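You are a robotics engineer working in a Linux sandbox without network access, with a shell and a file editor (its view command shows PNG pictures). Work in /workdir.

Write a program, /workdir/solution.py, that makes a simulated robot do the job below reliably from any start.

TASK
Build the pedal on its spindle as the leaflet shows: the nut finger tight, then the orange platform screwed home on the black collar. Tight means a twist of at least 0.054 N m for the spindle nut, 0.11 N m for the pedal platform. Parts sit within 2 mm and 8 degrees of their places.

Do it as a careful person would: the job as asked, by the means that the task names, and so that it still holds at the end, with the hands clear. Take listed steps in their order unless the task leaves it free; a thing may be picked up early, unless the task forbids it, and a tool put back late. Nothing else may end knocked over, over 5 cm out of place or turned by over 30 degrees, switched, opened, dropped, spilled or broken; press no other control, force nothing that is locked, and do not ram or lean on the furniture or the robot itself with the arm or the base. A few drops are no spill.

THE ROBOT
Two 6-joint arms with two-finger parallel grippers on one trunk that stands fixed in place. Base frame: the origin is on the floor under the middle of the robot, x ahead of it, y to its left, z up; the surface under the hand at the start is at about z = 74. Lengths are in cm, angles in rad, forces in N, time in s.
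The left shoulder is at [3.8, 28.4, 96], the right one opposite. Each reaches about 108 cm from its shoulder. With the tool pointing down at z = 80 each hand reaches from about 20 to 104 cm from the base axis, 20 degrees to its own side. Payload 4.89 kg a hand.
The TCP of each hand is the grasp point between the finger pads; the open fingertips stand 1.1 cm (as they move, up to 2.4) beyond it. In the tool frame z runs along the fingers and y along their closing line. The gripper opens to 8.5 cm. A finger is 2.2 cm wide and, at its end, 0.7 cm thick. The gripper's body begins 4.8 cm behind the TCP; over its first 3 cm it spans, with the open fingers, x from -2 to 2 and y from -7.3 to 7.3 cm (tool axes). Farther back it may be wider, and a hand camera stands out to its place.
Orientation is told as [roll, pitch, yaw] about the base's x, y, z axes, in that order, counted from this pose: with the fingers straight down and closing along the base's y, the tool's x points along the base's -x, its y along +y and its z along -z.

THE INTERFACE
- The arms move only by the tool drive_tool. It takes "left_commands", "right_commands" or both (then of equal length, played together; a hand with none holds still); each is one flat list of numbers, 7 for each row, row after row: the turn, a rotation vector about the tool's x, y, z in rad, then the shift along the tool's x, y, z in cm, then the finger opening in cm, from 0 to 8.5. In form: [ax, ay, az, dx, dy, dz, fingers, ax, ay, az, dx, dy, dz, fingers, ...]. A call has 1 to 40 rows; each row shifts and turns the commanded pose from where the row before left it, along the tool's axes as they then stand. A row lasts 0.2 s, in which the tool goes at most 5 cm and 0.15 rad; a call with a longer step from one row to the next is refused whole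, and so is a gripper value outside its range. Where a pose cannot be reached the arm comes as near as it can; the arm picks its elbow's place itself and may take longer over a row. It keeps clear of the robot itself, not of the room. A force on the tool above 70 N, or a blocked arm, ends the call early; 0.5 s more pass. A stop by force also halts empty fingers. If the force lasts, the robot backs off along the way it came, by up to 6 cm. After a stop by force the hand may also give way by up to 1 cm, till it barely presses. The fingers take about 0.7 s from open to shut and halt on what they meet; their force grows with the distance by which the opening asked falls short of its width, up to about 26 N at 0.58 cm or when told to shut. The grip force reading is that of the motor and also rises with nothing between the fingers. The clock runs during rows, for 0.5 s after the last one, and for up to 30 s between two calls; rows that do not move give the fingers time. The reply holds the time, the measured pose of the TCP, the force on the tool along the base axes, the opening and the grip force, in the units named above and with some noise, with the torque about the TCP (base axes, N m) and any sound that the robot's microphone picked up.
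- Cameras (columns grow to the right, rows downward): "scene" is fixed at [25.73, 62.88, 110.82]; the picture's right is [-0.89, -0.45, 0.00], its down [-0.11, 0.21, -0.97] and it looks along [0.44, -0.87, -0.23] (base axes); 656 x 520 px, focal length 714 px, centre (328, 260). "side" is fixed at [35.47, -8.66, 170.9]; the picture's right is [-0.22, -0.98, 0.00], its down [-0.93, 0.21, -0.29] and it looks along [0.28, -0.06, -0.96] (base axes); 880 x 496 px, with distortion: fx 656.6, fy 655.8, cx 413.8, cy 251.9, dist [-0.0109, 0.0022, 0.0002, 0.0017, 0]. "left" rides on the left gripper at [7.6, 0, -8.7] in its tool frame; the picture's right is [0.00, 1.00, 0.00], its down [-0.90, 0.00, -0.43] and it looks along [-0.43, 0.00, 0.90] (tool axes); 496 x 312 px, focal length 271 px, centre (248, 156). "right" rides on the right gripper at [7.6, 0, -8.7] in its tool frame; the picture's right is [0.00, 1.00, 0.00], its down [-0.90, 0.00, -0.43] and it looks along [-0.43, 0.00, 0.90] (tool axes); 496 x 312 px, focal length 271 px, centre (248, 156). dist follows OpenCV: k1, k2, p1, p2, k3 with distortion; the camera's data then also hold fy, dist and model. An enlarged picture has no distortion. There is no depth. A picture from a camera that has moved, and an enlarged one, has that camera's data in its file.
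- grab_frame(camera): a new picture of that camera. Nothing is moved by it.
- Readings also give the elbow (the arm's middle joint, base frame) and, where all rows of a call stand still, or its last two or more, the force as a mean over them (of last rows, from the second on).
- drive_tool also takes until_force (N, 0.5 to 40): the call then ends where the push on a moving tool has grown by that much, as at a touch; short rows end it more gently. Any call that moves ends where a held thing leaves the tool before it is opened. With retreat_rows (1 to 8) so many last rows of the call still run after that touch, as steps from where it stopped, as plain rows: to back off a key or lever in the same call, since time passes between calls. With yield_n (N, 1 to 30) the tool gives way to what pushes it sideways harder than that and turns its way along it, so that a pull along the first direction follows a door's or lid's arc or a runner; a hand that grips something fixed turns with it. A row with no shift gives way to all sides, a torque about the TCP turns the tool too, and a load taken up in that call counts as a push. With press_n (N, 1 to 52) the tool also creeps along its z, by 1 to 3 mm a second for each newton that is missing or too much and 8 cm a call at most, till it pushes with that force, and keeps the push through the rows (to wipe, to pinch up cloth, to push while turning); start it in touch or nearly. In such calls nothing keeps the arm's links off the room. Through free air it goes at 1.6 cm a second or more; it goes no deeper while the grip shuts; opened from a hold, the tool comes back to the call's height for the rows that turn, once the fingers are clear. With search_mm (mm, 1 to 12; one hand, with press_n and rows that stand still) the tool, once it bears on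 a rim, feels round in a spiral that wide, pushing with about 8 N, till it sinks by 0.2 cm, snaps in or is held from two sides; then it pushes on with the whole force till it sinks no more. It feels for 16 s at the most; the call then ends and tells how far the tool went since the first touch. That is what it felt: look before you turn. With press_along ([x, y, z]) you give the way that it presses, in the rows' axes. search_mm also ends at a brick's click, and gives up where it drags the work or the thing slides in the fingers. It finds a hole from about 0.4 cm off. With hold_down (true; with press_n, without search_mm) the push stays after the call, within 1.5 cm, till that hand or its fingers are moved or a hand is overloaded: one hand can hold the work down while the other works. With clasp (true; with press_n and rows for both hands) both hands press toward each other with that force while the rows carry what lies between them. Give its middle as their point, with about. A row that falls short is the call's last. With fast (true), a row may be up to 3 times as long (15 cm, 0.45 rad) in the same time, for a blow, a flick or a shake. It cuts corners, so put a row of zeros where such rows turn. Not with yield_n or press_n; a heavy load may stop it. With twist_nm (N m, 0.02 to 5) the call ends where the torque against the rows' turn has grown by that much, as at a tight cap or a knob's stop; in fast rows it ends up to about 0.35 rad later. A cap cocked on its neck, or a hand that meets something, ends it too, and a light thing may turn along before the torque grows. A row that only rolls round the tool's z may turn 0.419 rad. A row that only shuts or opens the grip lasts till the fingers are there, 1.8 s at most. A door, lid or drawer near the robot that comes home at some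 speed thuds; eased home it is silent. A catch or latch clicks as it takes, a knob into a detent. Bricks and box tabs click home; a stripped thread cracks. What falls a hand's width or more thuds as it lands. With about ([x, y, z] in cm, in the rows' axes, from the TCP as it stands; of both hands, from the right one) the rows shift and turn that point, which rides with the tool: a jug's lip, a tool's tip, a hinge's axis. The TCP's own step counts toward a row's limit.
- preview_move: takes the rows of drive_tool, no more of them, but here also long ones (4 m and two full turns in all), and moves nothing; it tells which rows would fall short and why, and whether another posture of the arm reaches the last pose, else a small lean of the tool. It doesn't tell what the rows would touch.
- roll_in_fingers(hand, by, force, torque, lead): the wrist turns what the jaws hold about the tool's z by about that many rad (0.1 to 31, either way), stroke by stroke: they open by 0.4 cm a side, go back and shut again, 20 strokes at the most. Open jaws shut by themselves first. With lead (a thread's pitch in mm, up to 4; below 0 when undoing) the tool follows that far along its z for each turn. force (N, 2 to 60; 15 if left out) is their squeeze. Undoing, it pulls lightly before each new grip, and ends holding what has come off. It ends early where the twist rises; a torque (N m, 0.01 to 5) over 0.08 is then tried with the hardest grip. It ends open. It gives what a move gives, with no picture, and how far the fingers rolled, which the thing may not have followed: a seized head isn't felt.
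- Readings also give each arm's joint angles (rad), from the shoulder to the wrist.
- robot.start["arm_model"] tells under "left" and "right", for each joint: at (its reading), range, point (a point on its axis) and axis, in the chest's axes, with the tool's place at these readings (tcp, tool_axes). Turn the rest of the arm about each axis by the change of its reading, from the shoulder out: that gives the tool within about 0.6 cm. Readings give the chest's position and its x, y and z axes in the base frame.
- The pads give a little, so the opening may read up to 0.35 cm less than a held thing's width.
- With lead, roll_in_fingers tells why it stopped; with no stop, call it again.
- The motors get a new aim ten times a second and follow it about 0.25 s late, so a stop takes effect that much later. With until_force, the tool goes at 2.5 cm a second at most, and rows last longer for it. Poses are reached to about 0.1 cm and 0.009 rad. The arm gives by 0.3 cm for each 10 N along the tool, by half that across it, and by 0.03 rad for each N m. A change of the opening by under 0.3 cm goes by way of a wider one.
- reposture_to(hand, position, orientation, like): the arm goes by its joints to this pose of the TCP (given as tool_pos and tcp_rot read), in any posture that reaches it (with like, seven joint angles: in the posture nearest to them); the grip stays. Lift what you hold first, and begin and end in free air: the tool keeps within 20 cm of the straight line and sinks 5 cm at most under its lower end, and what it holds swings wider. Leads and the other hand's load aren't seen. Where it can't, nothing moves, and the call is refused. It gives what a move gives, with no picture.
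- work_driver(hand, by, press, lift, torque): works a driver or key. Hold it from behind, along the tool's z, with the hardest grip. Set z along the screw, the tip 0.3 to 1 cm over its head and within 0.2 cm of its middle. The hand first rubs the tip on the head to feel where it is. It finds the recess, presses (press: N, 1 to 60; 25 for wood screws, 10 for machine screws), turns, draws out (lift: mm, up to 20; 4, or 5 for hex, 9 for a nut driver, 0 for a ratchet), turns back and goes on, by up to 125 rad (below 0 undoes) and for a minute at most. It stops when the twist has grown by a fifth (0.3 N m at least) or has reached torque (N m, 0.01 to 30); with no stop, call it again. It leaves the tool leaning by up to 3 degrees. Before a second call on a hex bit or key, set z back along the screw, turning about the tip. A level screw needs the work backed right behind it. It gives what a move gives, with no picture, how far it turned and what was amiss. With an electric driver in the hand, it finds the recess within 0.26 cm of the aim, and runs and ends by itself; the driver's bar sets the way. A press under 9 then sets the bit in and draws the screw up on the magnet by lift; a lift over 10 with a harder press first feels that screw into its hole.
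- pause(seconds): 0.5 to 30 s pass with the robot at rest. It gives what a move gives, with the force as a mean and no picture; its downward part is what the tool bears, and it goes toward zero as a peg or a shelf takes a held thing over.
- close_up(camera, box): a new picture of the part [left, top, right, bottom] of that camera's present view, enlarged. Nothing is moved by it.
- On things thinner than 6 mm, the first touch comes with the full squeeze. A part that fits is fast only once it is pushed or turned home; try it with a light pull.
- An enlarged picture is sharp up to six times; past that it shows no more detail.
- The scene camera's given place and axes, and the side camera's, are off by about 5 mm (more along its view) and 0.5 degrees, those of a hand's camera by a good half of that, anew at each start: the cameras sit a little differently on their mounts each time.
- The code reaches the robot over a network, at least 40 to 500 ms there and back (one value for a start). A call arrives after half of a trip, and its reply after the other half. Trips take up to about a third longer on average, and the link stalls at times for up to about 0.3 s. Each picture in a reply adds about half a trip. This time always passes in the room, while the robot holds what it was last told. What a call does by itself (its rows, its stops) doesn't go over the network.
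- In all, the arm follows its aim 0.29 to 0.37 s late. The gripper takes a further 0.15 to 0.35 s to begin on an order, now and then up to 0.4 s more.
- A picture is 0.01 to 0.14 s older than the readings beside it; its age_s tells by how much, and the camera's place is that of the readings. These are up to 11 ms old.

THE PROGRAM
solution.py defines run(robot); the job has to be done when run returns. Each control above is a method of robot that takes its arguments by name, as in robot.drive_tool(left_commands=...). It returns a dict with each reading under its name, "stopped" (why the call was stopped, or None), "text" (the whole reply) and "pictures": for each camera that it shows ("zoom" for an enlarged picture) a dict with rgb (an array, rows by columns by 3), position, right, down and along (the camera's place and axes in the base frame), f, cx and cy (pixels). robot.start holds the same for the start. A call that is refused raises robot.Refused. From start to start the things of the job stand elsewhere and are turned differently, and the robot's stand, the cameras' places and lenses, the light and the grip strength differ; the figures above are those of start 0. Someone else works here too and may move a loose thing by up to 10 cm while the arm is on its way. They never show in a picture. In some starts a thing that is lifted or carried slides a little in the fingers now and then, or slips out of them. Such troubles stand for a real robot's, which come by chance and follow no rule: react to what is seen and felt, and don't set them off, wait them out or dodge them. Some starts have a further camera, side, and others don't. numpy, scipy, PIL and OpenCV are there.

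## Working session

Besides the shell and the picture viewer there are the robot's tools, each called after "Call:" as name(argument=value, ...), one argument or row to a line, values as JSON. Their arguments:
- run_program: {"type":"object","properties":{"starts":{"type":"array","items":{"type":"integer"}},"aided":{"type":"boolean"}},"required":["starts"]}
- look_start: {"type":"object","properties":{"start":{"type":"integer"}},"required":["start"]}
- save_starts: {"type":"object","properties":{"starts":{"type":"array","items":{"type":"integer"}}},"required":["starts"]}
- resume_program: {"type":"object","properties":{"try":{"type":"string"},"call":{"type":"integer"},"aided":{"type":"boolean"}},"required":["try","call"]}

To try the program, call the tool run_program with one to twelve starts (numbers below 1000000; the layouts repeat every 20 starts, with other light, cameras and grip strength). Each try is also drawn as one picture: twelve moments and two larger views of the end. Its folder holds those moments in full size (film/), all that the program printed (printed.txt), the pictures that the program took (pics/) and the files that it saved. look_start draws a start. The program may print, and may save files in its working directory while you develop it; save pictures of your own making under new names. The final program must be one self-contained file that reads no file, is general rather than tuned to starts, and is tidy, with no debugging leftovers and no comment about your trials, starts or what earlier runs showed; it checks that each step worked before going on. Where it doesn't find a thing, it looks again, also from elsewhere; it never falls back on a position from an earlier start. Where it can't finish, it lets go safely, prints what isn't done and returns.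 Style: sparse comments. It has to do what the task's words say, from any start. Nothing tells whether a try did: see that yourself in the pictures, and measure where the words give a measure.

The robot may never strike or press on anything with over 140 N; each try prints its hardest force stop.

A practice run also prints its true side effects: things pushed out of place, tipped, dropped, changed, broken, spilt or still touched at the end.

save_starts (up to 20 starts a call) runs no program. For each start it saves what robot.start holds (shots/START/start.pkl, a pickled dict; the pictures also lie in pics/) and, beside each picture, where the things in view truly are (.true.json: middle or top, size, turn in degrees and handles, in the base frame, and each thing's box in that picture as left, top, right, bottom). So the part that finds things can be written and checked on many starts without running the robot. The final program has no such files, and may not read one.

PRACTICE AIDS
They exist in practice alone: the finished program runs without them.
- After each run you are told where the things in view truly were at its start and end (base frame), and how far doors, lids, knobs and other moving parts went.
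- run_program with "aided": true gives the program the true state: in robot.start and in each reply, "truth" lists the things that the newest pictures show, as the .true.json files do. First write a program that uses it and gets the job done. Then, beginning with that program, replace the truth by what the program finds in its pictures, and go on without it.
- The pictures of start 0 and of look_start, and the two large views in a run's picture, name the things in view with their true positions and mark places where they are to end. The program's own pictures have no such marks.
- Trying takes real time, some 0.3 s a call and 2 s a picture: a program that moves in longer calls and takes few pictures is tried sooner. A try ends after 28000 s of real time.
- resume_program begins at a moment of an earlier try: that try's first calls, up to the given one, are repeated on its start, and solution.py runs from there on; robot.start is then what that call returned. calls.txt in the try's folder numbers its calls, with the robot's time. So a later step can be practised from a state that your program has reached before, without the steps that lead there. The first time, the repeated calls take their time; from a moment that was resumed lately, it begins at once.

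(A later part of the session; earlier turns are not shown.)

```bash
cd /workdir; cat src/60_grasps.py src/80_job.py
```

```text
# ---- Choosing grasps

FINGER_HALF, TIP_CLEARANCE, LOWEST_PITCH, HIGHEST_PITCH = 1.1, .03, -.66, .9
Grasp = namedtuple('Grasp', 'tcp axes width opening slack', defaults=[.25])


class Load:
    """A part in the fingers, in the tool's axes."""

    def __init__(self, part, tcp, tool, width):
        self.kind, self.middle, self.axes = part.kind, (part.middle - tcp) @ tool, tool.T @ part.axes
        self.width, self.endwise = width, abs(self.axes[1, 2]) > .7

    def part(self, tcp=np.zeros(3), tool=np.eye(3)):
        return Part(self.kind, tcp + tool @ self.middle, tool @ self.axes)

    def upright_pitch(self):
        return np.arctan2(self.axes[0, 2], -self.axes[2, 2])

    def upright_at(self, point, yaw):
        """The tool's pose that holds the part upright with its lower end at this point."""
        axes = pointing(yaw, self.upright_pitch())
        return point - axes @ (self.middle - self.kind.half * self.axes[:, 2]), axes

    def purchase(self):
        """How well the pads cover the lines along which they touch the part; one is plenty."""
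        if self.endwise:
            contacts, length = circle(.7 * self.kind.radius, 0)[0], 1.
        else:
            low, high = self.kind.handle
            contacts, length = np.linspace(low, high, 21)[:, None] * UP, max(1, (high - low) / .8)
        x, _, z = (self.middle + contacts @ self.axes.T).T
        return np.mean((abs(x) < FINGER_HALF - .12) & (z < tip_reach(self.width) - .06)) * length

    def setting_down(self):
        """The tool's best axes for setting the part down, after a mark for how well that goes; upright is best."""
        kind, options = self.kind, [(-np.inf, DOWN)]
        for quarters in [1] if self.endwise else [0, 2 * kind.reversible, 1, -1]:
            wanted, lying = wrap(self.upright_pitch() + quarters * np.pi / 2) * (not self.endwise), quarters % 2
            pitch = np.clip(wanted, LOWEST_PITCH, HIGHEST_PITCH)
            if abs(wanted - pitch) < (.15 if lying else .58 * np.arctan(kind.radius / kind.half)):
                axes = pointing(0, pitch)
                fingers_end = axes[2, 2] * tip_reach(self.width) - FINGER_HALF * abs(axes[2, 0])
                drop = max(self.part(tool=axes).points()[:, 2].min() - fingers_end + TIP_CLEARANCE, 0)
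                if drop < .7:
                    options.append((-2 * drop - 1.5 * abs(wanted - pitch) - 3 * lying - .4 * abs(pitch), axes))
        return max(options, key=lambda option: option[0])

    def resting_axes(self):
        """The tool's axes for setting the part down; a platform that is not held upright is laid flat."""
        if self.kind is not PLATFORM or self.axes[2, 2] < -.999:
            return self.setting_down()[1]
        leans = [pointing(0, pitch) @ rot([roll, 0, 0]) for pitch in np.linspace(-.6, .6, 13) for roll in (0, -.4, .4)]
        return max(leans, key=lambda axes: abs(axes[2] @ self.axes[:, 0]) - .1 * abs(axes[2, 1]))


@functools.lru_cache
def gripper_points(gap, opening):
    """Points on those faces of the gripper that can be its underside, in the tool's axes."""
    points = []
    for box, spacing in zip(finger_boxes(gap, opening) + BODY_BOXES, (.15, .25, .4, .5, .5, .5, .8, 1.2)):
        x, y, z = (np.linspace(low, high, int((high - low) / spacing) + 2) for low, high in box)
        for face in (x, y, z[-1:]), (x[[0, -1]], y, z[:-1]), (x[1:-1], y[-1:], z[:-1]):
            points += itertools.product(*face)
    return np.r_[points, np.array(points) * [1, -1, 1]]


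def closings(part, step):
    """The yaws at which the fingers close squarely on the part, each with the part's width that way."""
    kind, turns = part.kind, np.arange(4) * np.pi / 2
    if abs(part.axes[2, 2]) < .99:
        ways = zip(bearing_of(part.axes[:, 2]) + turns, [kind.width, 2 * kind.half] * 2)
        ways = [(yaw, width) for yaw, width in ways if width == kind.width or width < 3 and not part.leaning]
    elif kind.flats:
        first = bearing_of(part.axes[:, 0]) + np.pi / 2
        ways = [(first + 2 * np.pi * k / kind.flats, kind.width) for k in range(kind.flats)]
    else:
        ways = [(k * step, kind.width) for k in range(-int(np.pi / step), int(np.pi / step) + 1)]
    return [(wrap(yaw), width) for yaw, width in ways if abs(wrap(yaw)) < 3.05]


def tcp_for(point, axes, width, aside, depth, floor):
    """The TCP that has this point so far aside and so far behind the tips, or as deep as the floor lets."""
    tips = point + axes @ [-aside, 0, depth]
    short = floor + TIP_CLEARANCE - (tips[2] - FINGER_HALF * abs(axes[2, 0]))
    return tips - axes[:, 2] * (tip_reach(width) + max(short, 0) / -axes[2, 2])


def clear_grasps(tcp, axes, width, relief, swept=True):
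    """The grasps at this pose that touch nothing else, each with a mark for the room that it leaves."""
    for extra in (1., .6):
        room = relief.room(tcp + gripper_points(width if swept else width + extra, width + extra) @ axes.T)
        if room:
            yield np.log(room) + 1.5 * extra, Grasp(tcp, axes, width, width + extra)


def best_first(options):
    return [option for _, option in sorted(options, key=lambda marked: -marked[0])]


def upright_grasps(part, bench, relief):
    """Grasps from straight above on a part that stands upright."""
    kind, floor = part.kind, bench.floor_under(part)
    for (yaw, width), aside in itertools.product(closings(part, .09), [0] if kind.flats else [0, -.3, .3]):
        if abs(yaw) < 2.4:
            axes = pointing(yaw)
            tcp = tcp_for(part.grip_point(), axes, width, aside, kind.grip_depth, floor)
            for mark, grasp in clear_grasps(tcp, axes, width, relief):
                yield mark - .2 * abs(yaw) - 3 * abs(aside), grasp


def piece_grasps(part, pieces, bench, relief):
    """Grasps across any of these stretches of a fallen platform."""
    floor = bench.floor_under(part)
    for piece in map(part.placed, pieces):
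        middle, along = piece.mean((0, 1)), unit(piece[1, 0] - piece[0, 0])
        for yaw, pitch, depth in itertools.product(wrap(bearing_of(along) + np.array([0, np.pi])),
                                                   np.linspace(-.65, .65, 14), (1.1, .6)):
            axes = pointing(yaw, pitch)
            if abs(yaw) < 3.05 and abs(along[2]) < .9:
                width = round(np.ptp(piece @ axes[:, 1]), 1)
                tcp = tcp_for(middle, axes, width, 0, depth, floor)
                for mark, grasp in clear_grasps(tcp, axes, width, relief, swept=False):
                    yield mark - .1 * abs(yaw) - abs(pitch) + .3 * depth, grasp


def mounting_grasps(part, bench, relief):
    """Grasps with which the part can go straight onto the spindle; a fallen platform is taken through its frame."""
    if part.tilt < .01:
        yield from upright_grasps(part, bench, relief)
    elif part.kind is PLATFORM:
        for mark, grasp in piece_grasps(part, PLATFORM.pieces()[0][10:-4], bench, relief):
            if wrist_height(*Load(part, *grasp[:3]).upright_at(bench.spindle(PLATFORM_SEAT), 0)) > bench.top + 10:
                yield mark + .1 * (grasp.tcp - part.middle) @ part.axes[:, 2], grasp


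def shifting_grasps(part, bench, relief):
    """Grasps with which the part can be moved into the open."""
    kind, floor = part.kind, bench.floor_under(part)
    if kind is PLATFORM and part.tilt > .01:
        for mark, grasp in piece_grasps(part, itertools.chain(*PLATFORM.pieces()), bench, relief):
            yield mark - .3 * apart(grasp.tcp, part.middle), grasp._replace(slack=max(.25, grasp.width - .4))
        return
    for (yaw, width), pitch in itertools.product(closings(part, .2), np.linspace(LOWEST_PITCH, HIGHEST_PITCH, 14)):
        axes, point = pointing(yaw, pitch), part.grip_point() if width == kind.width else part.middle
        for aside in np.arange(-1.4, 1.41, .07):
            tcp = tcp_for(point, axes, width, aside, .5 * kind.grain, floor)
            load = Load(part, tcp, axes, width)
            hold = min(load.purchase(), 1)
            merit = 2 * hold + load.setting_down()[0] if hold > .45 else -np.inf
            for mark, grasp in clear_grasps(tcp, axes, width, relief) if merit > -np.inf else []:
                yield merit + .6 * mark - .8 * abs(aside) - .4 * abs(pitch) - .1 * abs(yaw), grasp


def strokes(part, way, length, bench, relief):
    """Poses from which the shut fingers can push the part this way without touching anything else."""
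    outline = part.points()
    for turn, pitch, roll in itertools.product(np.arange(4) * np.pi / 2, (0, -.3, .3, -.6, .6), (0, -.6, .6)):
        axes = pointing(wrap(bearing_of(way) + turn), pitch) @ rot([roll, 0, 0])
        body = gripper_points(0, 0) @ axes.T
        body += (bench.floor_under(part) + .12 - body[:, 2].min()) * UP
        tips = body[body[:, 2] < outline[:, 2].max() + .1]
        shift = at_height(part.middle - tips.mean(0), 0)
        shift += way * ((outline @ way).min() - ((tips + shift) @ way).max() - .25)
        if all(relief.room(body + shift + way * pushed) for pushed in np.arange(0, length + .3, .3)):
            yield shift + body[0] - axes @ gripper_points(0, 0)[0], axes


def nudges(part, bench, relief):
    """Pushes after which a cornered part can be gripped, as the tool's first pose and its shift."""
    core = (part.points() + part.middle) / 2
    for length, way in itertools.product((3, 6, 9), map(heading, np.linspace(np.pi, 3 * np.pi, 24, endpoint=False))):
        if all(relief.room(core + way * pushed) for pushed in np.arange(.3, length + 1, .3)):
            poses = list(strokes(part, way, length, bench, relief))
            if poses and next(shifting_grasps(part.moved(way * (length - 1)), bench, relief), None):
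                yield from ((*pose, way * length) for pose in poses)


def free_places(load, near, bench, relief):
    """Poses, nearest first, at which the load can be let go on open, level ground well away from any edge."""
    kind, lean, points = load.kind, load.resting_axes(), gripper_points(load.width, load.width + 1)
    spots = (near * [1, 1, 0] + level_grid((-12, 13), (-18, 19), 0, 1.5)).reshape(-1, 3)
    spots = spots[bench.lookup(bench.margin, spots) > 7]
    around = np.concatenate([circle(r, 0)[0] for r in np.arange(0, 4.5 + kind.half / 2, .4)])
    for spot in sorted(spots, key=lambda spot: apart(spot, near)):
        floors = relief.heights(spot + around)
        if np.ptp(floors) > .01 or floors.max() > bench.top + .01:
            continue
        for yaw in np.array([0, .4, -.4, .7, -.7, 1, -1, 1.3, -1.3]) * np.pi / 2:
            axes = rot(UP * yaw) @ lean
            lowest = min(load.part(tool=axes).points()[:, 2].min(), (points @ axes[2]).min() - TIP_CLEARANCE)
            tcp = at_height(spot - axes @ load.middle, floors[0] - lowest)
            if relief.room(tcp + points @ axes.T) > .4:
                yield tcp, axes


# ---- The job

Step = namedtuple('Step', 'kind seat slack let_go_below', defaults=[.17, TIP - .5])
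STACK = [Step(SEAL, 5.55, 1.4, STEP - .5), Step(COLLAR, 5.95, .17, STEP - .5),
         Step(BEARING, STEP), Step(SLEEVE, STEP + .5), Step(BEARING, STEP + 2.7)]
NUT_ON, PLATFORM_ON = Step(NUT, NUT_SEAT, np.inf), Step(PLATFORM, PLATFORM_SEAT, 1., TIP - 2.3)
THREAD_PITCH, NUT_TWIST, PLATFORM_TWIST, MARGIN = .1, .054, .11, .02
HOLD_YAW, HOLD_POSTURE = -.5, [.5, .2, 0, 1.7, .3, -1.57, 0]
TOUR = [(4, 0, -.35, 32), (14, -1.1, 0, 30), (5, 0, 0, 29), (16, 0, .45, 31), (6, 1.1, 0, 29), (15, .5, -.35, 32)]


class Job:
    def __init__(self, robot):
        readings = dict(robot.start)
        self.robot = robot
        self.hands = self.left, self.right = [Hand(robot, side, readings) for side in ('left', 'right')]
        self.bench = self.way_back = None
        self.todo = [step.kind for step in (*STACK, NUT_ON, PLATFORM_ON)]

    def find_stand(self):
        sightings = [s for hand in self.hands for s in find_plates(hand.look())]
        for (x, y), hand in itertools.product([(52, 16), (66, 20), (52, 40), (40, 16)], self.hands):
            if any(count == 4 and plate.name == 'stand' for count, plate in sightings):
                break
            hand.move(np.array([x, y * hand.sign, 112.]), pointing())
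            sightings += find_plates(hand.look())
        if not best_plate(sightings, 'stand'):
            raise GiveUp('the stand is nowhere to be seen')
        return best_plate(sightings, 'stand').middle

    def survey(self):
        """Both cameras tour the plates, which gives their places and the cameras' exact mounts."""
        middle, views = self.find_stand(), []
        for hand in self.hands:
            hand.move(at_height(hand.aim, max(hand.aim[2], middle[2] + 29)))
        for nearer in (0, 3, -3):
            for hand, other in itertools.permutations(self.hands):
                other.move(middle + [-18, 32 * other.sign, 29], pointing())
                for aside, yaw, pitch, distance in TOUR:
                    axes = pointing(yaw * hand.sign, pitch)
                    hand.move(viewpoint(middle + [-nearer, aside * hand.sign, 0], axes, distance), axes)
                    views.append(hand.look())
            sightings = [s for view in views for s in find_plates(view)]
            plates = [best_plate(sightings, name, middle) for name in PLATES]
            if all(plates) and calibrate(self.hands, views, plates):
                for hand in self.hands:
                    balance_colours(hand, views, plates[1:])
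                self.bench = self.left.bench = self.right.bench = Bench(plates, views)
                self.right.last_place = self.bench.pegs[-2].place
                next(self.right.locate(PLATFORM, [PLATFORM]), None)
                return self.right.park()
        raise GiveUp('the stand and the trays could not be measured')

    def put_on(self, hand, step, near):
        """Has this hand put a part on, or else the other one, from its side of the table."""
        wanted = [kind for kind in dict.fromkeys(self.todo) if (kind is PLATFORM) == (step.kind is PLATFORM)]
        with contextlib.suppress(GiveUp):
            return hand.put_on(step, wanted, near)
        hand.park()
        other = self.right if hand is self.left else self.left
        part = other.put_on(step, wanted, self.bench.stand.middle)
        other.park()
        return part

    def screw_nut(self):
        hand, bench, nut, near = self.right, self.bench, None, self.bench.trays[1].middle
        for _ in range(4):
            twist = self.run_down(nut or self.put_on(hand, NUT_ON, near))
            nut, near = hand.inspect(NUT, NUT_SEAT), bench.stand.middle
            if not nut:
                bench.fitted.pop()
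            elif twist > NUT_TWIST + MARGIN and nut.bottom()[2] < bench.top + NUT_SEAT + .17:
                return
        raise GiveUp('the nut does not come tight on its seat')

    def run_down(self, nut):
        """Turns the nut down stroke by stroke with a light grip, then tightens it; gives the twist reached."""
        hand, bench, yaw = self.right, self.bench, self.right.wrist_yaw(2.85)
        yaw -= (yaw + np.pi / 2 - bearing_of(nut.axes[:, 0])) % (np.pi / 3)
        stroke = STROKE - np.pi / 3 * (yaw - STROKE < hand.wrist_yaw(-2.9))
        height, twist = nut.bottom()[2] - bench.top, 0.
        hand.opening = 2.
        hand.travel(bench.spindle(TIP + 4), pointing(yaw))
        for _ in range(12):
            hand.roll(yaw_and_pitch(hand.aim_axes)[0] - yaw)
            hand.settle(bench.spindle(max(height, NUT_SEAT) + .17 + tip_reach(1)), pointing(yaw), .08)
            if hand.fingers(NUT.width - .25) < NUT.width - .15:
                break
            if hand.roll(stroke, .3, THREAD_PITCH, twist_nm=.05):
                twist = self.tighten_nut()
                if twist > NUT_TWIST + MARGIN:
                    break
            height -= THREAD_PITCH * stroke / (2 * np.pi)
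            hand.fingers(2.)
        hand.fingers(2.)
        return twist

    def tighten_nut(self):
        hand = self.right
        hand.fingers(2.)
        if hand.room_to_turn() < 1.5:
            hand.roll(-2 * np.pi / 3)
        hand.settle(self.bench.spindle(NUT_SEAT + .17 + tip_reach(1)), pointing(yaw_and_pitch(hand.aim_axes)[0]), .08)
        hand.fingers(0)
        return hand.tighten(NUT_TWIST + 2 * MARGIN, 1.4)

    def hold_collar(self):
        """The left hand takes the collar from the side, under the platform's frame; gives the way back."""
        hand, bench = self.left, self.bench
        axes, ahead = pointing(HOLD_YAW + np.pi, 1.45), heading(HOLD_YAW)
        grip = bench.spindle(6.15) - 1.61 * axes[:, 2]
        way = [hand.aim, at_height(grip - 16 * ahead, bench.top + 21), at_height(grip - 10 * ahead, bench.top + 11.2),
               grip - 4 * ahead]
        self.way_back = way[::-1], hand.read('joint angles')
        hand.opening = 5.
        hand.repose(hand.aim, axes, HOLD_POSTURE)
        hand.go([(point, axes, 2.5) for point in way[1:]])
        hand.settle(way[-1], axes)
        hand.feel(hand.aim + 4 * ahead, 6, .4)
        if apart(hand.pose()[0], grip) > .5:
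            raise Mishap('something is in the way of the collar')
        hand.fingers(3.1)
        hand.grip(COLLAR.width)

    def release_collar(self):
        if not self.way_back:
            return
        hand, (way, posture), self.way_back = self.left, self.way_back, None
        hand.fingers(5.)
        way = [point for point in way if point[2] > hand.aim[2] - .5]
        hand.go([(point, hand.aim_axes, 2.5) for point in way])
        hand.repose(hand.aim, pointing(), posture)

    def grip_hub(self, platform, turn):
        """The right hand takes the top of the platform's hub, with its wrist turned up to so far."""
        hand, most = self.right, self.right.wrist_yaw(turn)
        yaw = most - (most + np.pi / 2 - bearing_of(platform.axes[:, 0])) % np.pi
        tcp = at_height(self.bench.spindle(0), platform.middle[2] + PLATFORM.half + .2)
        hand.opening = 3.4
        hand.travel(tcp + 3.4 * UP, pointing(yaw))
        hand.settle(tcp + 2.6 * UP, pointing(yaw), .08)
        hand.feel(hand.aim - 2.6 * UP, 5, .4)
        if hand.pose()[0][2] > tcp[2] + .5:
            raise Mishap('the fingers have come down on the platform')
        hand.fingers(2.6)
        hand.grip(PLATFORM.width)

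    def follow_hand(self, platform, before):
        turned = yaw_and_pitch(self.right.pose()[1])[0] - yaw_and_pitch(before)[0]
        return platform.moved(np.zeros(3), turned * UP)

    def screw_home(self, platform):
        """Screws the platform onto the held collar by half turns; gives the twist reached."""
        hand, twist = self.right, 0.
        hand.travel(self.bench.spindle(TIP + 14), pointing())
        try:
            self.hold_collar()
            for _ in range(14):
                self.grip_hub(platform, 2.9)
                before = hand.pose()[1]
                if twist > .06 or hand.roll(min(np.pi, hand.room_to_turn()), .25, THREAD_PITCH, twist_nm=.06):
                    twist = hand.tighten(PLATFORM_TWIST + 2.5 * MARGIN, min(1.1, hand.room_to_turn()))
                platform = self.follow_hand(platform, before)
                platform.middle[2] = max(platform.middle[2] - THREAD_PITCH / 2,
                                         self.bench.top + PLATFORM_SEAT + PLATFORM.half)
                hand.fingers(3.4)
                if twist > PLATFORM_TWIST + MARGIN:
                    break
        except Mishap:
            hand.fingers(3.4)
        hand.move(self.bench.spindle(TIP + 14), step=1.5)
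        self.release_collar()
        return twist

    def screw_platform(self):
        hand, bench = self.right, self.bench
        platform = self.put_on(hand, PLATFORM_ON, bench.trays[1].middle)
        for _ in range(3):
            twist = self.screw_home(platform)
            platform = hand.inspect(PLATFORM, PLATFORM_SEAT) or platform
            if twist > PLATFORM_TWIST + MARGIN and platform.bottom()[2] < bench.top + PLATFORM_SEAT + .2:
                return self.align(platform)
        raise GiveUp('the platform does not come tight on the collar')

    def align(self, platform):
        """Spins the finished pedal until its frame lies along the stand, as in the leaflet."""
        hand = self.right
        for _ in range(4):
            error = wrap(bearing_of(platform.axes[:, 0]) - self.bench.stand.yaw, np.pi)
            if abs(error) < .05:
                return
            with contextlib.suppress(Mishap):
                self.grip_hub(platform, 1.5)
                hand.roll(wrap(yaw_and_pitch(hand.aim_axes)[0] + np.pi / 2 - self.bench.stand.yaw, np.pi), .15)
            hand.fingers(3.4)
            hand.move(hand.aim + 3.4 * UP, step=1.)
            platform = hand.inspect(PLATFORM, PLATFORM_SEAT) or platform
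        raise GiveUp('the platform does not stay in line with the stand')

    def build(self):
        self.survey()
        for step in STACK:
            self.put_on(self.left, step, self.bench.trays[0].middle)
            self.todo.remove(step.kind)
        self.left.park()
        self.screw_nut()
        self.todo.remove(NUT)
        self.screw_platform()
        self.todo.remove(PLATFORM)

    def withdraw(self):
        """Lets go of whatever is held and takes both hands away."""
        for action in self.right.recover, self.right.park, self.release_collar, self.left.recover, self.left.park:
            with contextlib.suppress(GiveUp, Mishap, self.robot.Refused):
                action()


def run(robot):
    job = Job(robot)
    try:
        job.build()
    except (GiveUp, Mishap, robot.Refused) as trouble:
        print(f'Not done: {", ".join(kind.name for kind in job.todo)} ({trouble}).')
    if job.bench:
        job.withdraw()
```

```bash
cd /workdir; cat src/70_hand.py; cat devrun.py
```

```text
# ---- What a hand can do at the bench

GLANCES = [(0, 0), (-.9, 0), (.9, 0), (0, .4), (-1.6, .2), (1.6, .2), (-.5, .6), (.5, .6), (-.6, -.4), (.6, -.4)]
STROKE = 5 * np.pi / 3


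class Hand(Arm):
    bench = load = last_place = None

    def route(self, goal, axes):
        """Waypoints up to a safe height, across, and down to this pose."""
        safe, step = self.bench.cruising_height(), 4.
        if self.load:
            safe, step = safe + max(0, np.linalg.norm(self.load.part().points(), axis=1).max() - 3.5), 2.
        start, end = (at_height(point, max(point[2], safe)) for point in (self.aim, goal))
        halfway = pointing(*(yaw_and_pitch(self.aim_axes) + yaw_and_pitch(axes)) / 2)
        return [(start, self.aim_axes, 2.), ((start + end) / 2, halfway, step), (end, axes, step), (goal, axes, 2.)]

    def travel(self, goal, axes):
        self.go(self.route(goal, axes))
        self.check_load()

    def park(self):
        self.travel(self.bench.spindle(29) + [-18, 32 * self.sign, 0], pointing())

    def wrist_yaw(self, turn):
        """The yaw over the spindle at which the wrist is turned so far from the middle of its range."""
        return min(bearing_of(self.bench.spindle(0) - [3.8, 28.4 * self.sign, 96]) + turn, 3.05)

    def room_to_turn(self):
        return yaw_and_pitch(self.aim_axes)[0] - self.wrist_yaw(-2.9)

    def holds(self):
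        return self.load is not None and self.read('finger_gap') > self.load.width - .35

    def check_load(self):
        if self.load and not self.holds():
            raise Mishap(f'the {self.load.kind.name} has slipped out')

    def held(self):
        return self.load.part(*self.pose())

    def glance(self, point, zoom, distance=27.):
        """Up to three pictures of this point, from sides on which nothing stands in the way."""
        relief, points = Relief(self.bench, point), gripper_points(OPEN, OPEN)

        def hidden(angles):
            ray = point - np.arange(1.8, 14, .3)[:, None] * (pointing(*angles) @ CAMERA_AXES[:, 2])
            return np.any(relief.heights(ray) > np.maximum(ray[:, 2], point[2] + 2))
        poses, views, self.opening = [], [], OPEN
        for angles in sorted(GLANCES, key=hidden):
            axes = pointing(*angles)
            tcp = viewpoint(point, axes, distance)
            tcp[2] = max(tcp[2], self.bench.cruising_height() - 1)
            if len(poses) < 3 and relief.room(tcp + points @ axes.T) > .4 and self.reaches(self.route(tcp, axes)):
                poses.append((tcp, axes))
        poses.sort(key=lambda pose: yaw_and_pitch(pose[1])[0], reverse=bool(yaw_and_pitch(self.aim_axes)[0] > 0))
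        for tcp, axes in poses:
            with contextlib.suppress(Mishap):
                self.travel(tcp, axes)
                views.append(self.look(point, zoom))
        return views

    def examine(self, rough):
        """Measures a part from close by; gives None if it turns out to be none."""
        views = self.glance(rough.middle, rough.kind.zoom)
        if len(views) < 2:
            return None
        part = fit_part(rough.kind, rough.middle, views, self.bench)
        at_rest = not part.leaning or any(plate.covers(part.middle, 2 * part.kind.grain) for plate in self.bench.plates)
        return part if at_rest and self.bench.allows(part) and convincing(part, views) else None

    def locate(self, kind, wanted):
        """Yields the loose parts of this kind, looking farther and farther round the place where one should be."""
        bench, known = self.bench, []
        for place in bench.lookouts(self.last_place, self.sign):
            bench.update(wanted, self.glance(place + kind.half * UP, max(1., .3 * kind.zoom)))
            for rough in sorted((p for p in bench.loose if p.kind is kind), key=lambda p: p.tilt - p.match):
                if sum(overlap(rough, other) for other in known) < 2:
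                    bench.loose.remove(rough)
                    if part := self.examine(rough):
                        bench.loose.append(part)
                        known.append(part)
                        yield part

    def grip(self, width, slack=.25):
        """Shuts the fingers gently on a part of this width."""
        steps = max(1, int((self.opening - width) / .32))
        for opening in np.linspace(self.opening, width, steps + 1)[1:]:
            self.fingers(opening)
        gap = self.fingers(0)
        if abs(gap - width) > slack:
            raise Mishap('the fingers have missed the part')
        return gap

    def take(self, part, grasp, back=UP):
        """Goes down over the part, as far as planned or until the fingertips touch, and grips it."""
        self.move(grasp.tcp + 2.2 * back, grasp.axes, 1.)
        self.feel(grasp.tcp + .3 * back, 4, .3)
        if self.pose()[0][2] < grasp.tcp[2] + .55:
            self.feel(grasp.tcp - .12 * back, 3, .08)
        if self.pose()[0][2] > grasp.tcp[2] + .3:
            raise Mishap('something is in the way of the fingers')
        gap = self.grip(grasp.width, grasp.slack)
        self.load = Load(part, *self.pose(), gap)
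        if abs(self.load.middle[1]) < .5:
            self.load.middle[1] = 0

    def pick(self, part, grasp):
        kind, self.last_place = part.kind, part.middle
        self.opening = grasp.opening
        self.travel(grasp.tcp + 4 * UP, grasp.axes)
        view = self.look(part.middle, min(kind.zoom, 4))
        now = refine(part, [Edges(view, part.middle, .03 * kind.grain)], np.eye(6)[:2], .06)
        if apart(now.middle, part.middle) > .25 or not plausible(now, [view]):
            raise Mishap(f'the {kind.name} has been moved')
        self.take(part, grasp)
        self.bench.loose.remove(part)
        self.move(self.aim + (5. if kind is PLATFORM else 2.2) * UP, step=.5)
        self.check_load()

    def retake(self, part):
        """Grips a part that has got stuck on the spindle, in line with its own axis."""
        kind, axis = part.kind, part.axes[:, 2]
        yaw = wrap(bearing_of(part.axes[:, 0]) + np.pi / 2 if kind.flats else bearing_of(axis), np.pi)
        axes = rot(np.cross(UP, axis)) @ pointing(yaw)
        tcp = tcp_for(part.grip_point(), axes, kind.width, 0, kind.grip_depth, self.bench.top)
        self.opening = kind.width + 1.4
        self.travel(tcp + 4 * axis, axes)
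        self.take(part, Grasp(tcp, axes, kind.width, self.opening), axis)

    def let_go(self):
        """Opens the fingers a little and draws them back."""
        self.load = None
        self.fingers(min(OPEN, self.read('finger_gap') + .9))
        self.move(self.aim - 3.5 * self.aim_axes[:, 2], step=1.)

    def set_down(self):
        """Sets what the hand holds down on open ground in front of the plates."""
        bench = self.bench
        near = bench.spindle(0) + [-14, np.clip(self.aim[1] - bench.stand.middle[1], -16, 16), 0]
        for tcp, axes in itertools.islice(free_places(self.load, near, bench, Relief(bench, near)), 40):
            if self.reaches(self.route(tcp, axes)):
                self.travel(tcp + (4 if self.load.kind is PLATFORM else 1.5) * UP, axes)
                self.feel(tcp - (2 if self.load.kind is PLATFORM else .2) * UP, 3, .15)
                self.last_place = self.held().middle
                return self.let_go()
        raise GiveUp(f'there is no room to set the {self.load.kind.name} down')

    def recover(self):
        """Empties the hand after a mishap."""
        for _ in range(3):
            with contextlib.suppress(Mishap):
                if self.holds():
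                    return self.set_down()
        if self.load:
            self.last_place = self.held().middle
        self.let_go()

    def nudge(self, part, tcp, axes, shift):
        """Pushes a part along the ground with the fingers shut."""
        self.opening, self.last_place = 0., part.middle + shift
        self.bench.loose.remove(part)
        self.travel(tcp + 2.5 * UP, axes)
        if not self.feel(tcp, 3):
            self.feel(tcp + shift, 8, .3)

    def first_in_reach(self, poses):
        return next((pose for pose in itertools.islice(poses, 200) if self.reaches(self.route(*pose[:2]))), None)

    def fetch(self, kind, wanted):
        """Takes up a part of this kind, ready for the spindle; one that lies awkwardly is first moved."""
        for part in self.locate(kind, wanted):
            relief = Relief(self.bench, part.middle, part)
            if grasp := self.first_in_reach(best_first(mounting_grasps(part, self.bench, relief))):
                return self.pick(part, grasp)
            if grasp := self.first_in_reach(best_first(shifting_grasps(part, self.bench, relief))):
                self.pick(part, grasp)
                self.set_down()
                raise Mishap(f'the {kind.name} had to be moved first')
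            if kind is not PLATFORM and (push := self.first_in_reach(nudges(part, self.bench, relief))):
                self.nudge(part, *push)
                raise Mishap(f'the {kind.name} had to be pushed into the open')
        raise GiveUp(f'no {kind.name} is to be found where the fingers can take it')

    def bring_over_spindle(self):
        """Holds the load upright over the spindle's tip; a leaning hand comes from its own side."""
        pitch = self.load.upright_pitch()
        yaws = np.array([0.]) if abs(pitch) < .1 else wrap(np.pi * (pitch > 0) - self.sign * np.array([.9, 1.2, .6]))
        for yaw in yaws:
            pose = self.load.upright_at(self.bench.spindle(TIP + 1.5), yaw)
            if self.reaches(self.route(*pose)):
                return self.travel(*pose)
        raise Mishap('the spindle is out of reach')

    def search(self, width, force=8.):
        """Presses the load down, feeling round in a spiral this wide (mm) if it bears on a rim."""
        stop = self.drive([[0] * 6 + [self.opening]] * 2, press_n=force, search_mm=width,
                          press_along=(-UP @ self.aim_axes).tolist())
        self.aim, self.aim_axes = self.pose()
        self.check_load()
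        return stop or ''

    def slide_on(self, below):
        """Lowers the load down the spindle until it bears on something under this height."""
        yaw = yaw_and_pitch(self.aim_axes)[0]
        for width in (3, 3, 4, 6):
            height = min(self.held().bottom()[2] - self.bench.top, TIP + .3)
            tcp, axes = self.load.upright_at(self.bench.spindle(height), yaw)
            self.feel(tcp, 3, axes=axes)
            self.search(width)
            if self.held().bottom()[2] < self.bench.top + below:
                return
            self.move(self.aim + .4 * UP, step=.4)
        raise Mishap(f'the {self.load.kind.name} does not go onto the spindle')

    def start_thread(self):
        """Sets the nut on the spindle's tip and turns it, until a light pull shows that the thread has caught."""
        yaw = self.wrist_yaw(2.85)
        for attempt in range(5):
            self.roll(yaw_and_pitch(self.aim_axes)[0] - yaw)
            self.settle(*self.load.upright_at(self.bench.spindle(TIP + .35), yaw))
            self.feel(self.aim - UP, 2.5, .05)
            if attempt:
                self.search(3, 3.)
            self.roll(STROKE, .3, press_n=3)
            self.check_load()
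            resting = self.aim
            if self.feel(resting + .4 * UP, 3, .06) and self.holds():
                return self.follow([(resting, self.aim_axes, .2)])
            self.check_load()
            self.move(self.aim + .4 * UP, step=.4)
        raise Mishap('the nut does not catch on the thread')

    def inspect(self, kind, lowest):
        """The part of this kind that sits on the spindle at this height or above, if there is one."""
        point, views = self.bench.spindle(lowest + kind.half), []
        self.opening = OPEN
        for yaw in (-.5, .5) if self.aim_axes[0, 1] > 0 else (.5, -.5):
            axes = pointing(yaw, -.55)
            tcp = viewpoint(point, axes, 27)
            self.travel(at_height(tcp, max(tcp[2], self.bench.cruising_height())), axes)
            views.append(self.look(point + UP * (kind is not PLATFORM), min(kind.zoom, 4)))
        part = fit_on_spindle(kind, self.bench.spindle(lowest), max(TIP - lowest, 1), views)
        return part if convincing(part, views) and apart(part.bottom(), point) < .8 else None

    def put_on(self, step, wanted, near):
        """Fetches a part and puts it on, again and again until it is seen near its seat; gives its pose there."""
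        bench, kind, below, part, trouble = self.bench, step.kind, self.bench.fitted, None, None
        self.last_place = near
        for _ in range(12):
            try:
                if part:
                    self.retake(part)
                else:
                    self.fetch(kind, wanted)
                    self.bring_over_spindle()
                if kind is NUT:
                    self.start_thread()
                else:
                    self.slide_on(step.let_go_below)
                self.last_place = bench.spindle(0)
                self.let_go()
            except Mishap as mishap:
                trouble = mishap
                self.recover()
                if not part and apart(self.last_place, bench.spindle(0)) > 3:
                    continue
            bench.fitted = below + [Part(kind, bench.spindle(TIP + kind.half), np.eye(3))]
            part = self.inspect(kind, step.seat)
            bench.fitted = below + [part] if part else below
            if part and part.bottom()[2] < bench.top + step.seat + step.slack:
                return part
        raise GiveUp(str(trouble or f'the {kind.name} does not go home on the spindle'))

    def roll(self, angle, step=.4, lead=0., **options):
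        """Turns about the tool's z, sinking by lead for each turn; tells why it stopped, if it did."""
        n = int(abs(angle) / step) + 1
        depths = np.round(np.linspace(0, lead * angle / (2 * np.pi), n + 1), 2)
        stop = self.drive([[0, 0, angle / n, 0, 0, sink, self.opening] for sink in np.diff(depths)], **options)
        self.aim, self.aim_axes = self.aim + depths[-1] * self.aim_axes[:, 2], self.aim_axes @ rot([0, 0, angle])
        if stop or 'press_n' in options:
            self.aim, self.aim_axes = self.pose()
        return stop

    def twist(self, readings=5):
        """The mean twist with which the tool is tightening."""
        values = [self.read('wrist_torque')[2]]
        while len(values) < readings:
            self.note(self.robot.pause(seconds=.5))
            values.append(self.read('wrist_torque')[2])
        return np.mean(values)

    def tighten(self, goal, most, step=.04):
        """Turns on in small steps until the twist has reached the goal; gives the highest twist on the way."""
        twists, highest = [0., 0.], 0.
        for _ in range(int(most / step)):
            self.roll(step)
            twists.append(self.twist())
            highest = max(highest, np.mean(twists[-3:]))
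            if highest > goal:
                break
        return highest


"""Dev wrapper: traces calls of the program and logs pictures."""
import functools, time, traceback, pickle, builtins, numpy as np
OUT=[]
def print(*a): OUT.append(' '.join(str(x) for x in a))
def fmt(x):
    n=type(x).__name__
    if n=='Part':
        return f"<{x.kind.name} {np.round(x.middle,2).tolist()} tilt{np.degrees(x.tilt):.0f} yaw{np.degrees(np.arctan2(x.axes[1,0],x.axes[0,0])):.0f} m{x.match:.2f} e{x.evidence:.1f}>"
    if n in('Kind','Hexagon','Frame'): return x.name
    if n=='Step': return x.kind.name
    if n=='Grasp': return f"G({np.round(x.tcp,2).tolist()} {fmt(x.axes)} w{x.width:.2f} op{x.opening:.2f})"
    if n in('Hand','Arm'): return x.side
    if isinstance(x,np.ndarray):
        if x.shape==(3,3):
            yaw=np.arctan2(-x[0,1],x[1,1]); return f"yp({yaw:.2f},{np.arctan2(-x[0,2]*np.cos(yaw)-x[1,2]*np.sin(yaw),-x[2,2]):.2f})"
        return str(np.round(x,2).tolist()) if x.size<8 else f'arr{x.shape}'
    if isinstance(x,(float,np.floating)): return f'{x:.3f}'
    if isinstance(x,(list,tuple)): return '['+', '.join(fmt(i) for i in x[:7])+(f' ..{len(x)}' if len(x)>7 else '')+']'
    if isinstance(x,str): return x[:70]
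    if x is None or isinstance(x,(int,bool,np.bool_)): return str(x)
    return n
class Spy:
    def __init__(s,robot):
        s._r=robot; s.start=robot.start; s.Refused=robot.Refused; s.log=[]; s.stack=[]; s.n=0; s.seen={}
        s.last={k:v for k,v in robot.start.items() if k not in('pictures','arm_model','truth','text')}
        s.truth=robot.start.get('truth')
    def __getattr__(s,name):
        f=getattr(s._r,name)
        def call(**k):
            s.n+=1; r=f(**k)
            s.last.update({a:b for a,b in r.items() if a not in('pictures','arm_model','truth','text')})
            snd=[l for l in r['text'].split('\n') if 'sound' in l.lower()]
            if snd: print('      SOUND',snd)
            if r.get('stopped') and 'as much as was asked' not in r['stopped'] and 'sank and bears' not in r['stopped']: print('      STOP',name,r['stopped'][:230])
            for c,p in (r.get('pictures') or {}).items():
                s.truth=r.get('truth')
                s.log.append(dict(p,cam=k.get('camera'),read=dict(s.last),truth=r.get('truth'),tag='/'.join(s.stack[-2:]),n=s.n))
            return r
        return call
def short(t): return f"{t['name'].split()[-1]} {t['centre']} y{t['yaw']:.0f} t{t['tilt']}"
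def install(P,spy,trace,quiet=()):
    def wrap(owner,name):
        f=getattr(owner,name)
        @functools.wraps(f)
        def g(*a,**k):
            d=len(spy.stack); hand=a[0] if a and type(a[0]).__name__=='Hand' else None
            args=', '.join(fmt(x) for x in a if x is not hand and type(x).__name__ not in('Job','Bench','Relief'))
            head=f"{' '*d}{hand.side[0]+'.' if hand else ''}{name}({args[:170]}{' '+fmt(list(k.items())) if k else ''})"
            if name not in quiet: print(f"n{spy.n} t{spy.last['clock']:.0f} {head}")
            spy.stack.append(name); t=time.process_time(); n0=len(spy.log)
            try: r=f(*a,**k)
            except BaseException as e:
                print(f"n{spy.n} {head} RAISED {type(e).__name__} {str(e)[:150]}"); raise
            finally: spy.stack.pop()
            out=f"n{spy.n} t{spy.last['clock']:.0f} {head if name in quiet else ' '*d+name} -> {fmt(r)}"
            if hand:
                h=hand.side; L=spy.last
                out+=f" | at {L[h+'_tool_pos']} d{(hand.pose()[0]-hand.aim).round(2).tolist()} F{L[h+'_contact_force']} Tz{L[h+'_wrist_torque'][2]} gap{L[h+'_finger_gap']}/{L[h+'_grip_force']}"
                if hand.load and name in('take','search'): out+=f" load{hand.load.middle.round(2).tolist()} bot{(hand.held().bottom()-hand.bench.spindle(0)).round(2).tolist()}"
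            if len(spy.log)>n0 and name not in('survey','put_on','fetch','screw_nut','screw_platform'): out+=f" pic{len(spy.log)-1}"
            if type(r).__name__=='Part' and spy.truth:
                tt=[t for t in spy.truth if r.kind.name in t['name']]
                if tt: out+=' TRUE '+short(min(tt,key=lambda t:np.linalg.norm(t['centre']-r.middle)))
            if time.process_time()-t>3 and name in quiet: out+=f' cpu{time.process_time()-t:.0f}'
            print(out); return r
        setattr(owner,name,g)
    for n in trace:
        owner=next((o for o in(P.Hand,P.Job,P) if hasattr(o,n)),None)
        if owner is not None: wrap(owner,n)
LOUD='retake nudge put_on screw_nut screw_platform pick set_down start_thread screw_home align'.split()
QUIET='bring_over_spindle survey calibrate examine detect take search slide_on recover fetch inspect roll tighten repose run_down hold_collar release_collar grip_hub grip'.split()
def main(robot,P,body=None,loud=(),quiet=()):
    spy=Spy(robot); jobs=[]
    init=P.Job.__init__
    def i2(s,r): init(s,r); jobs.append(s)
    P.Job.__init__=i2
    install(P,spy,LOUD+QUIET+list(loud)+list(quiet),QUIET+list(quiet))
    try: (body or P.run)(spy)
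    except Exception: print(traceback.format_exc()); builtins.print(traceback.format_exc()[-300:])
    finally:
        j=jobs[0] if jobs else None; st=None
        if j is not None and j.bench is not None:
            st=dict(plates=[(p.name,p.middle,p.yaw) for p in j.bench.plates],clutter=j.bench.clutter.astype(np.float16),margin=j.bench.margin.astype(np.float16),cams={h.side:(h.mount,h.grey) for h in j.hands})
            print('PLATES',[(p.middle.round(3).tolist(),round(p.yaw,4)) for p in j.bench.plates])
        pickle.dump(dict(log=spy.log,state=st),open('log.pkl','wb'))
        print('END clock',spy.last['clock'],'calls',spy.n,'pics',len(spy.log)); builtins.print(OUT[-1]); open('trace.txt','w').write('\n'.join(OUT)+'\n')
def restore(P,robot,run):
    """A Job with the calibration of an earlier try."""
    st=pickle.load(open(f'/workdir/runs/{run}/log.pkl','rb'))['state']
    job=P.Job(robot); plates=[P.Plate(*p) for p in st['plates']]
    old=P.Bench.map_ground; P.Bench.map_ground=lambda s,v: (st['clutter'].astype(float),st['margin'].astype(float))
    job.bench=job.left.bench=job.right.bench=P.Bench(plates,[]); P.Bench.map_ground=old
    for h in job.hands: h.mount,h.grey=st['cams'][h.side]
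    return job
def true_of(spy,name,near):
    tt=[t for t in spy.truth or [] if name in t['name']]
    return short(min(tt,key=lambda t:np.linalg.norm(np.array(t['centre'])-near))) if tt else None
def carry_on(P,spy,done,stop=7,run=None):
    """Goes on from a state in which `done` parts sit on the spindle."""
    job=restore(P,spy,run) if run else P.Job(spy)
    steps=P.STACK+[P.NUT_ON,P.PLATFORM_ON]
    for h in job.hands: h.fingers(8.5)
    job.todo=job.todo[done:]
    if not run: job.survey()
    b=job.bench; b.fitted=[P.Part(s.kind,b.spindle(s.seat+s.kind.half),np.eye(3)) for s in steps[:done]]
    try:
        for s in steps[done:stop]:
            if s.kind is P.NUT: job.left.park(); job.screw_nut()
            elif s.kind is P.PLATFORM: job.screw_platform()
            else: job.put_on(job.left,s,b.spindle(0))
            job.todo.remove(s.kind)
    except (P.GiveUp,P.Mishap) as e: print('GAVE UP',e); builtins.print('GAVE UP',e)
    job.withdraw()
    return job
def inject(P,spy,rng,plan):
    """Practice only: drops the load at a random row of its carry; plan = {kind name: times}."""
    drive=P.Arm.drive; pick=P.Hand.pick; sd=P.Hand.set_down; state=dict(left=None)
    def pick2(h,part,grasp):
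        state['left']=None
        if plan.get(part.kind.name,0)>0 and abs(P.yaw_and_pitch(grasp.axes)[1])<.01 and part.tilt<.01:
            state['left']=int(rng.integers(*((9,32) if part.kind is P.PLATFORM else (5,22))))
        return pick(h,part,grasp)
    def drive2(h,rows,**o):
        if getattr(h,'load',None) and state['left'] is not None and not o:
            if state['left']>=len(rows): state['left']-=len(rows)-1
            else:
                k=state['left']; state['left']=None; plan[h.load.kind.name]-=1
                rows=rows[:k]+[list(r[:6])+[h.load.width+1.] for r in rows[k:k+3]]
                drive(h,rows); drive(h,[[0]*6+[0]])
                print('      DROP',h.load.kind.name,'at',(h.pose()[0]-h.bench.spindle(0)).round(1).tolist())
                return 'injected: the held thing left the tool'
        elif o and getattr(h,'load',None): state['left']=None
        return drive(h,rows,**o)
    P.Arm.drive=drive2; P.Hand.pick=pick2
def drop_test(P,spy,plan):
    """The whole job with drops along the way."""
    rng=np.random.default_rng(int(abs(spy.start['left_tool_pos'][0]*1e4+spy.start['right_tool_pos'][1]*1e3))+plan.pop('seed',0))
    inject(P,spy,rng,plan); P.run(spy)
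def spindle_drops(P,spy,plan,seed=0):
    """The whole job, but parts are dropped from just over the spindle's tip."""
    rng=np.random.default_rng(int(abs(spy.start['left_tool_pos'][0]*1e4+spy.start['right_tool_pos'][1]*1e3))+seed)
    bring=P.Hand.bring_over_spindle
    def bring2(h):
        bring(h); name=h.load.kind.name
        if plan.get(name,0)>0:
            plan[name]-=1; r=.2 if h.load.kind.radius>.8 else .03
            h.move(h.aim+[*rng.uniform(-r,r,2),-rng.uniform(.3,1.3)],step=.5)
            print('      DROP',name,'at',(h.held().bottom()-h.bench.spindle(0)).round(2).tolist())
            h.fingers(h.load.width+1.); h.move(h.aim+3*P.UP); h.fingers(0); h.check_load()
    P.Hand.bring_over_spindle=bring2
    P.run(spy)
```

```bash
cd /workdir; grep -n "in_clutter" keep/src_033/50_bench.py keep/src_030/50_bench.py; cat tools/t_det2.py; cat tools/ok.py; cat tools/tr.sh; ls runs | tail -20
```

```text
keep/src_033/50_bench.py:77:        in_clutter = self.lookup(self.clutter, part.points()).mean() > .3 * part.kind.half ** 2
keep/src_033/50_bench.py:78:        return not in_clutter and self.top + TABLE - .3 < lowest < self.top + SHOULDER + .8
keep/src_030/50_bench.py:76:        in_clutter = self.lookup(self.clutter, part.points()).mean() > .3 * part.kind.half ** 2
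keep/src_030/50_bench.py:77:        return not in_clutter and self.top + TABLE - .3 < lowest < self.top + SHOULDER + .8
"""re-runs detect on logged glances and compares with the truth"""
import sys,re,glob,os,time; sys.path.insert(0,'/workdir/tools')
from ld import *
from devrun import fmt,short
from multiprocessing import Pool
def one(run):
    D=load(run); b=bench_of(load('033_start13') if run.startswith('035') else D); out=[]; n=hit=0; L=D['log']; i=0; t=time.process_time()
    while i+2<len(L) and (not run.startswith('035') or i<50):
        if not all(L[j]['tag'].endswith('/fetch') for j in range(i,i+3)): i+=1; continue
        vs=[view_of(D,j) for j in range(i,i+3)]; i+=3
        kinds=[PLATFORM] if vs[0].zoom<1.1 else KINDS[:5]
        T={(t['name'],tuple(t['centre'])):t for v in vs for t in v.truth or []}.values()
        b.fitted=[Part(k,t['centre'],np.eye(3)) for t in T for k in KINDS if t['name'].endswith(k.name) and apart(np.array(t['centre']),b.spindle(0))<.6]
        for t_ in T:
            c=np.array(t_['centre']); k=[k for k in kinds if t_['name'].endswith(k.name)]
            if not k or apart(c,b.spindle(0))<.6 or sum(v.inside(v.project(c),15) and v.sample(v.project(c)[None],v.past_fingers())[0]>.9 for v in vs)<3: continue
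            if t_['tilt']<3 and c[2]>74.7 and np.random.rand()<.6: continue
            P=detect(k,vs,b); n+=1
            if any(np.linalg.norm(p.middle-c)<.6*k[0].grain for p in P): hit+=1
            else: out.append(f'   miss {run} {i-3} {short(t_)} {[fmt(p) for p in P]}')
    return n,hit,out
if __name__=='__main__':
    runs=[os.path.basename(d) for pre in sys.argv[1:] for d in glob.glob(f'/workdir/runs/{pre}_start*')]
    R=Pool(2).map(one,runs,1); print(sum(r[0] for r in R),sum(r[1] for r in R)); print('\n'.join(sum((r[2] for r in R),[])))
"""usage: ok.py prefix ; summarises traces"""
import sys,glob,re,os
for d in sorted(glob.glob(f'/workdir/runs/{sys.argv[1]}_start*'),key=lambda s:int(s.split('start')[1])):
    f=d+'/trace.txt'
    if not os.path.exists(f): print(d, open(d+'/printed.txt').read()[:200]); continue
    T=open(f).read(); tw=re.findall(r'tighten\(([\d.]+), [\d.]+\) -> ([\d.]+).*?/([\d.]+)',T)
    print('==',os.path.basename(d),'twists',[(b,c) for a,b,c in tw],T.strip().split('\n')[-1][:60], open(d+'/printed.txt').read().split('END')[0][:200])
    last=None
    for l in T.split('\n'):
        if ('RAISED' in l and 'nut had to be moved' not in l) or 'SOUND' in l or ('STOP' in l and 'torque grew' not in l and 'held thing left' not in l):
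            n=l.split()[0]
            if n==last and 'RAISED' in l: continue
            last=n; print('   ',re.sub(r', G\(.*?\) op[\d.]+\)|; the commanded.*','',l.strip())[:int(sys.argv[2]) if len(sys.argv)>2 else 190])
#!/bin/sh
# usage: tr.sh run pattern [width]
f=/workdir/runs/$1/trace.txt; [ -f $f ] || f=/workdir/runs/$1/printed.txt
grep -E "$2" $f | sed -e 's/stopped in row \([0-9]*\) ([a-z]* hand): the force on the tool changed by as[a-z ]*/FSTOP\1 /' -e 's/\[View, View, View\]//' -e 's/\[[a-z, ]*platform\],* *//' -e 's/, /,/g' | cut -c1-${3:-230}
030_start5
030_start7
031_start11
031_start2
031_start5
031_start9
032_start14
032_start16
032_start17
032_start2
032_start5
032_start9
033_start1
033_start13
033_start19
033_start3
033_start6
033_start8
034_start13
035_start13
```

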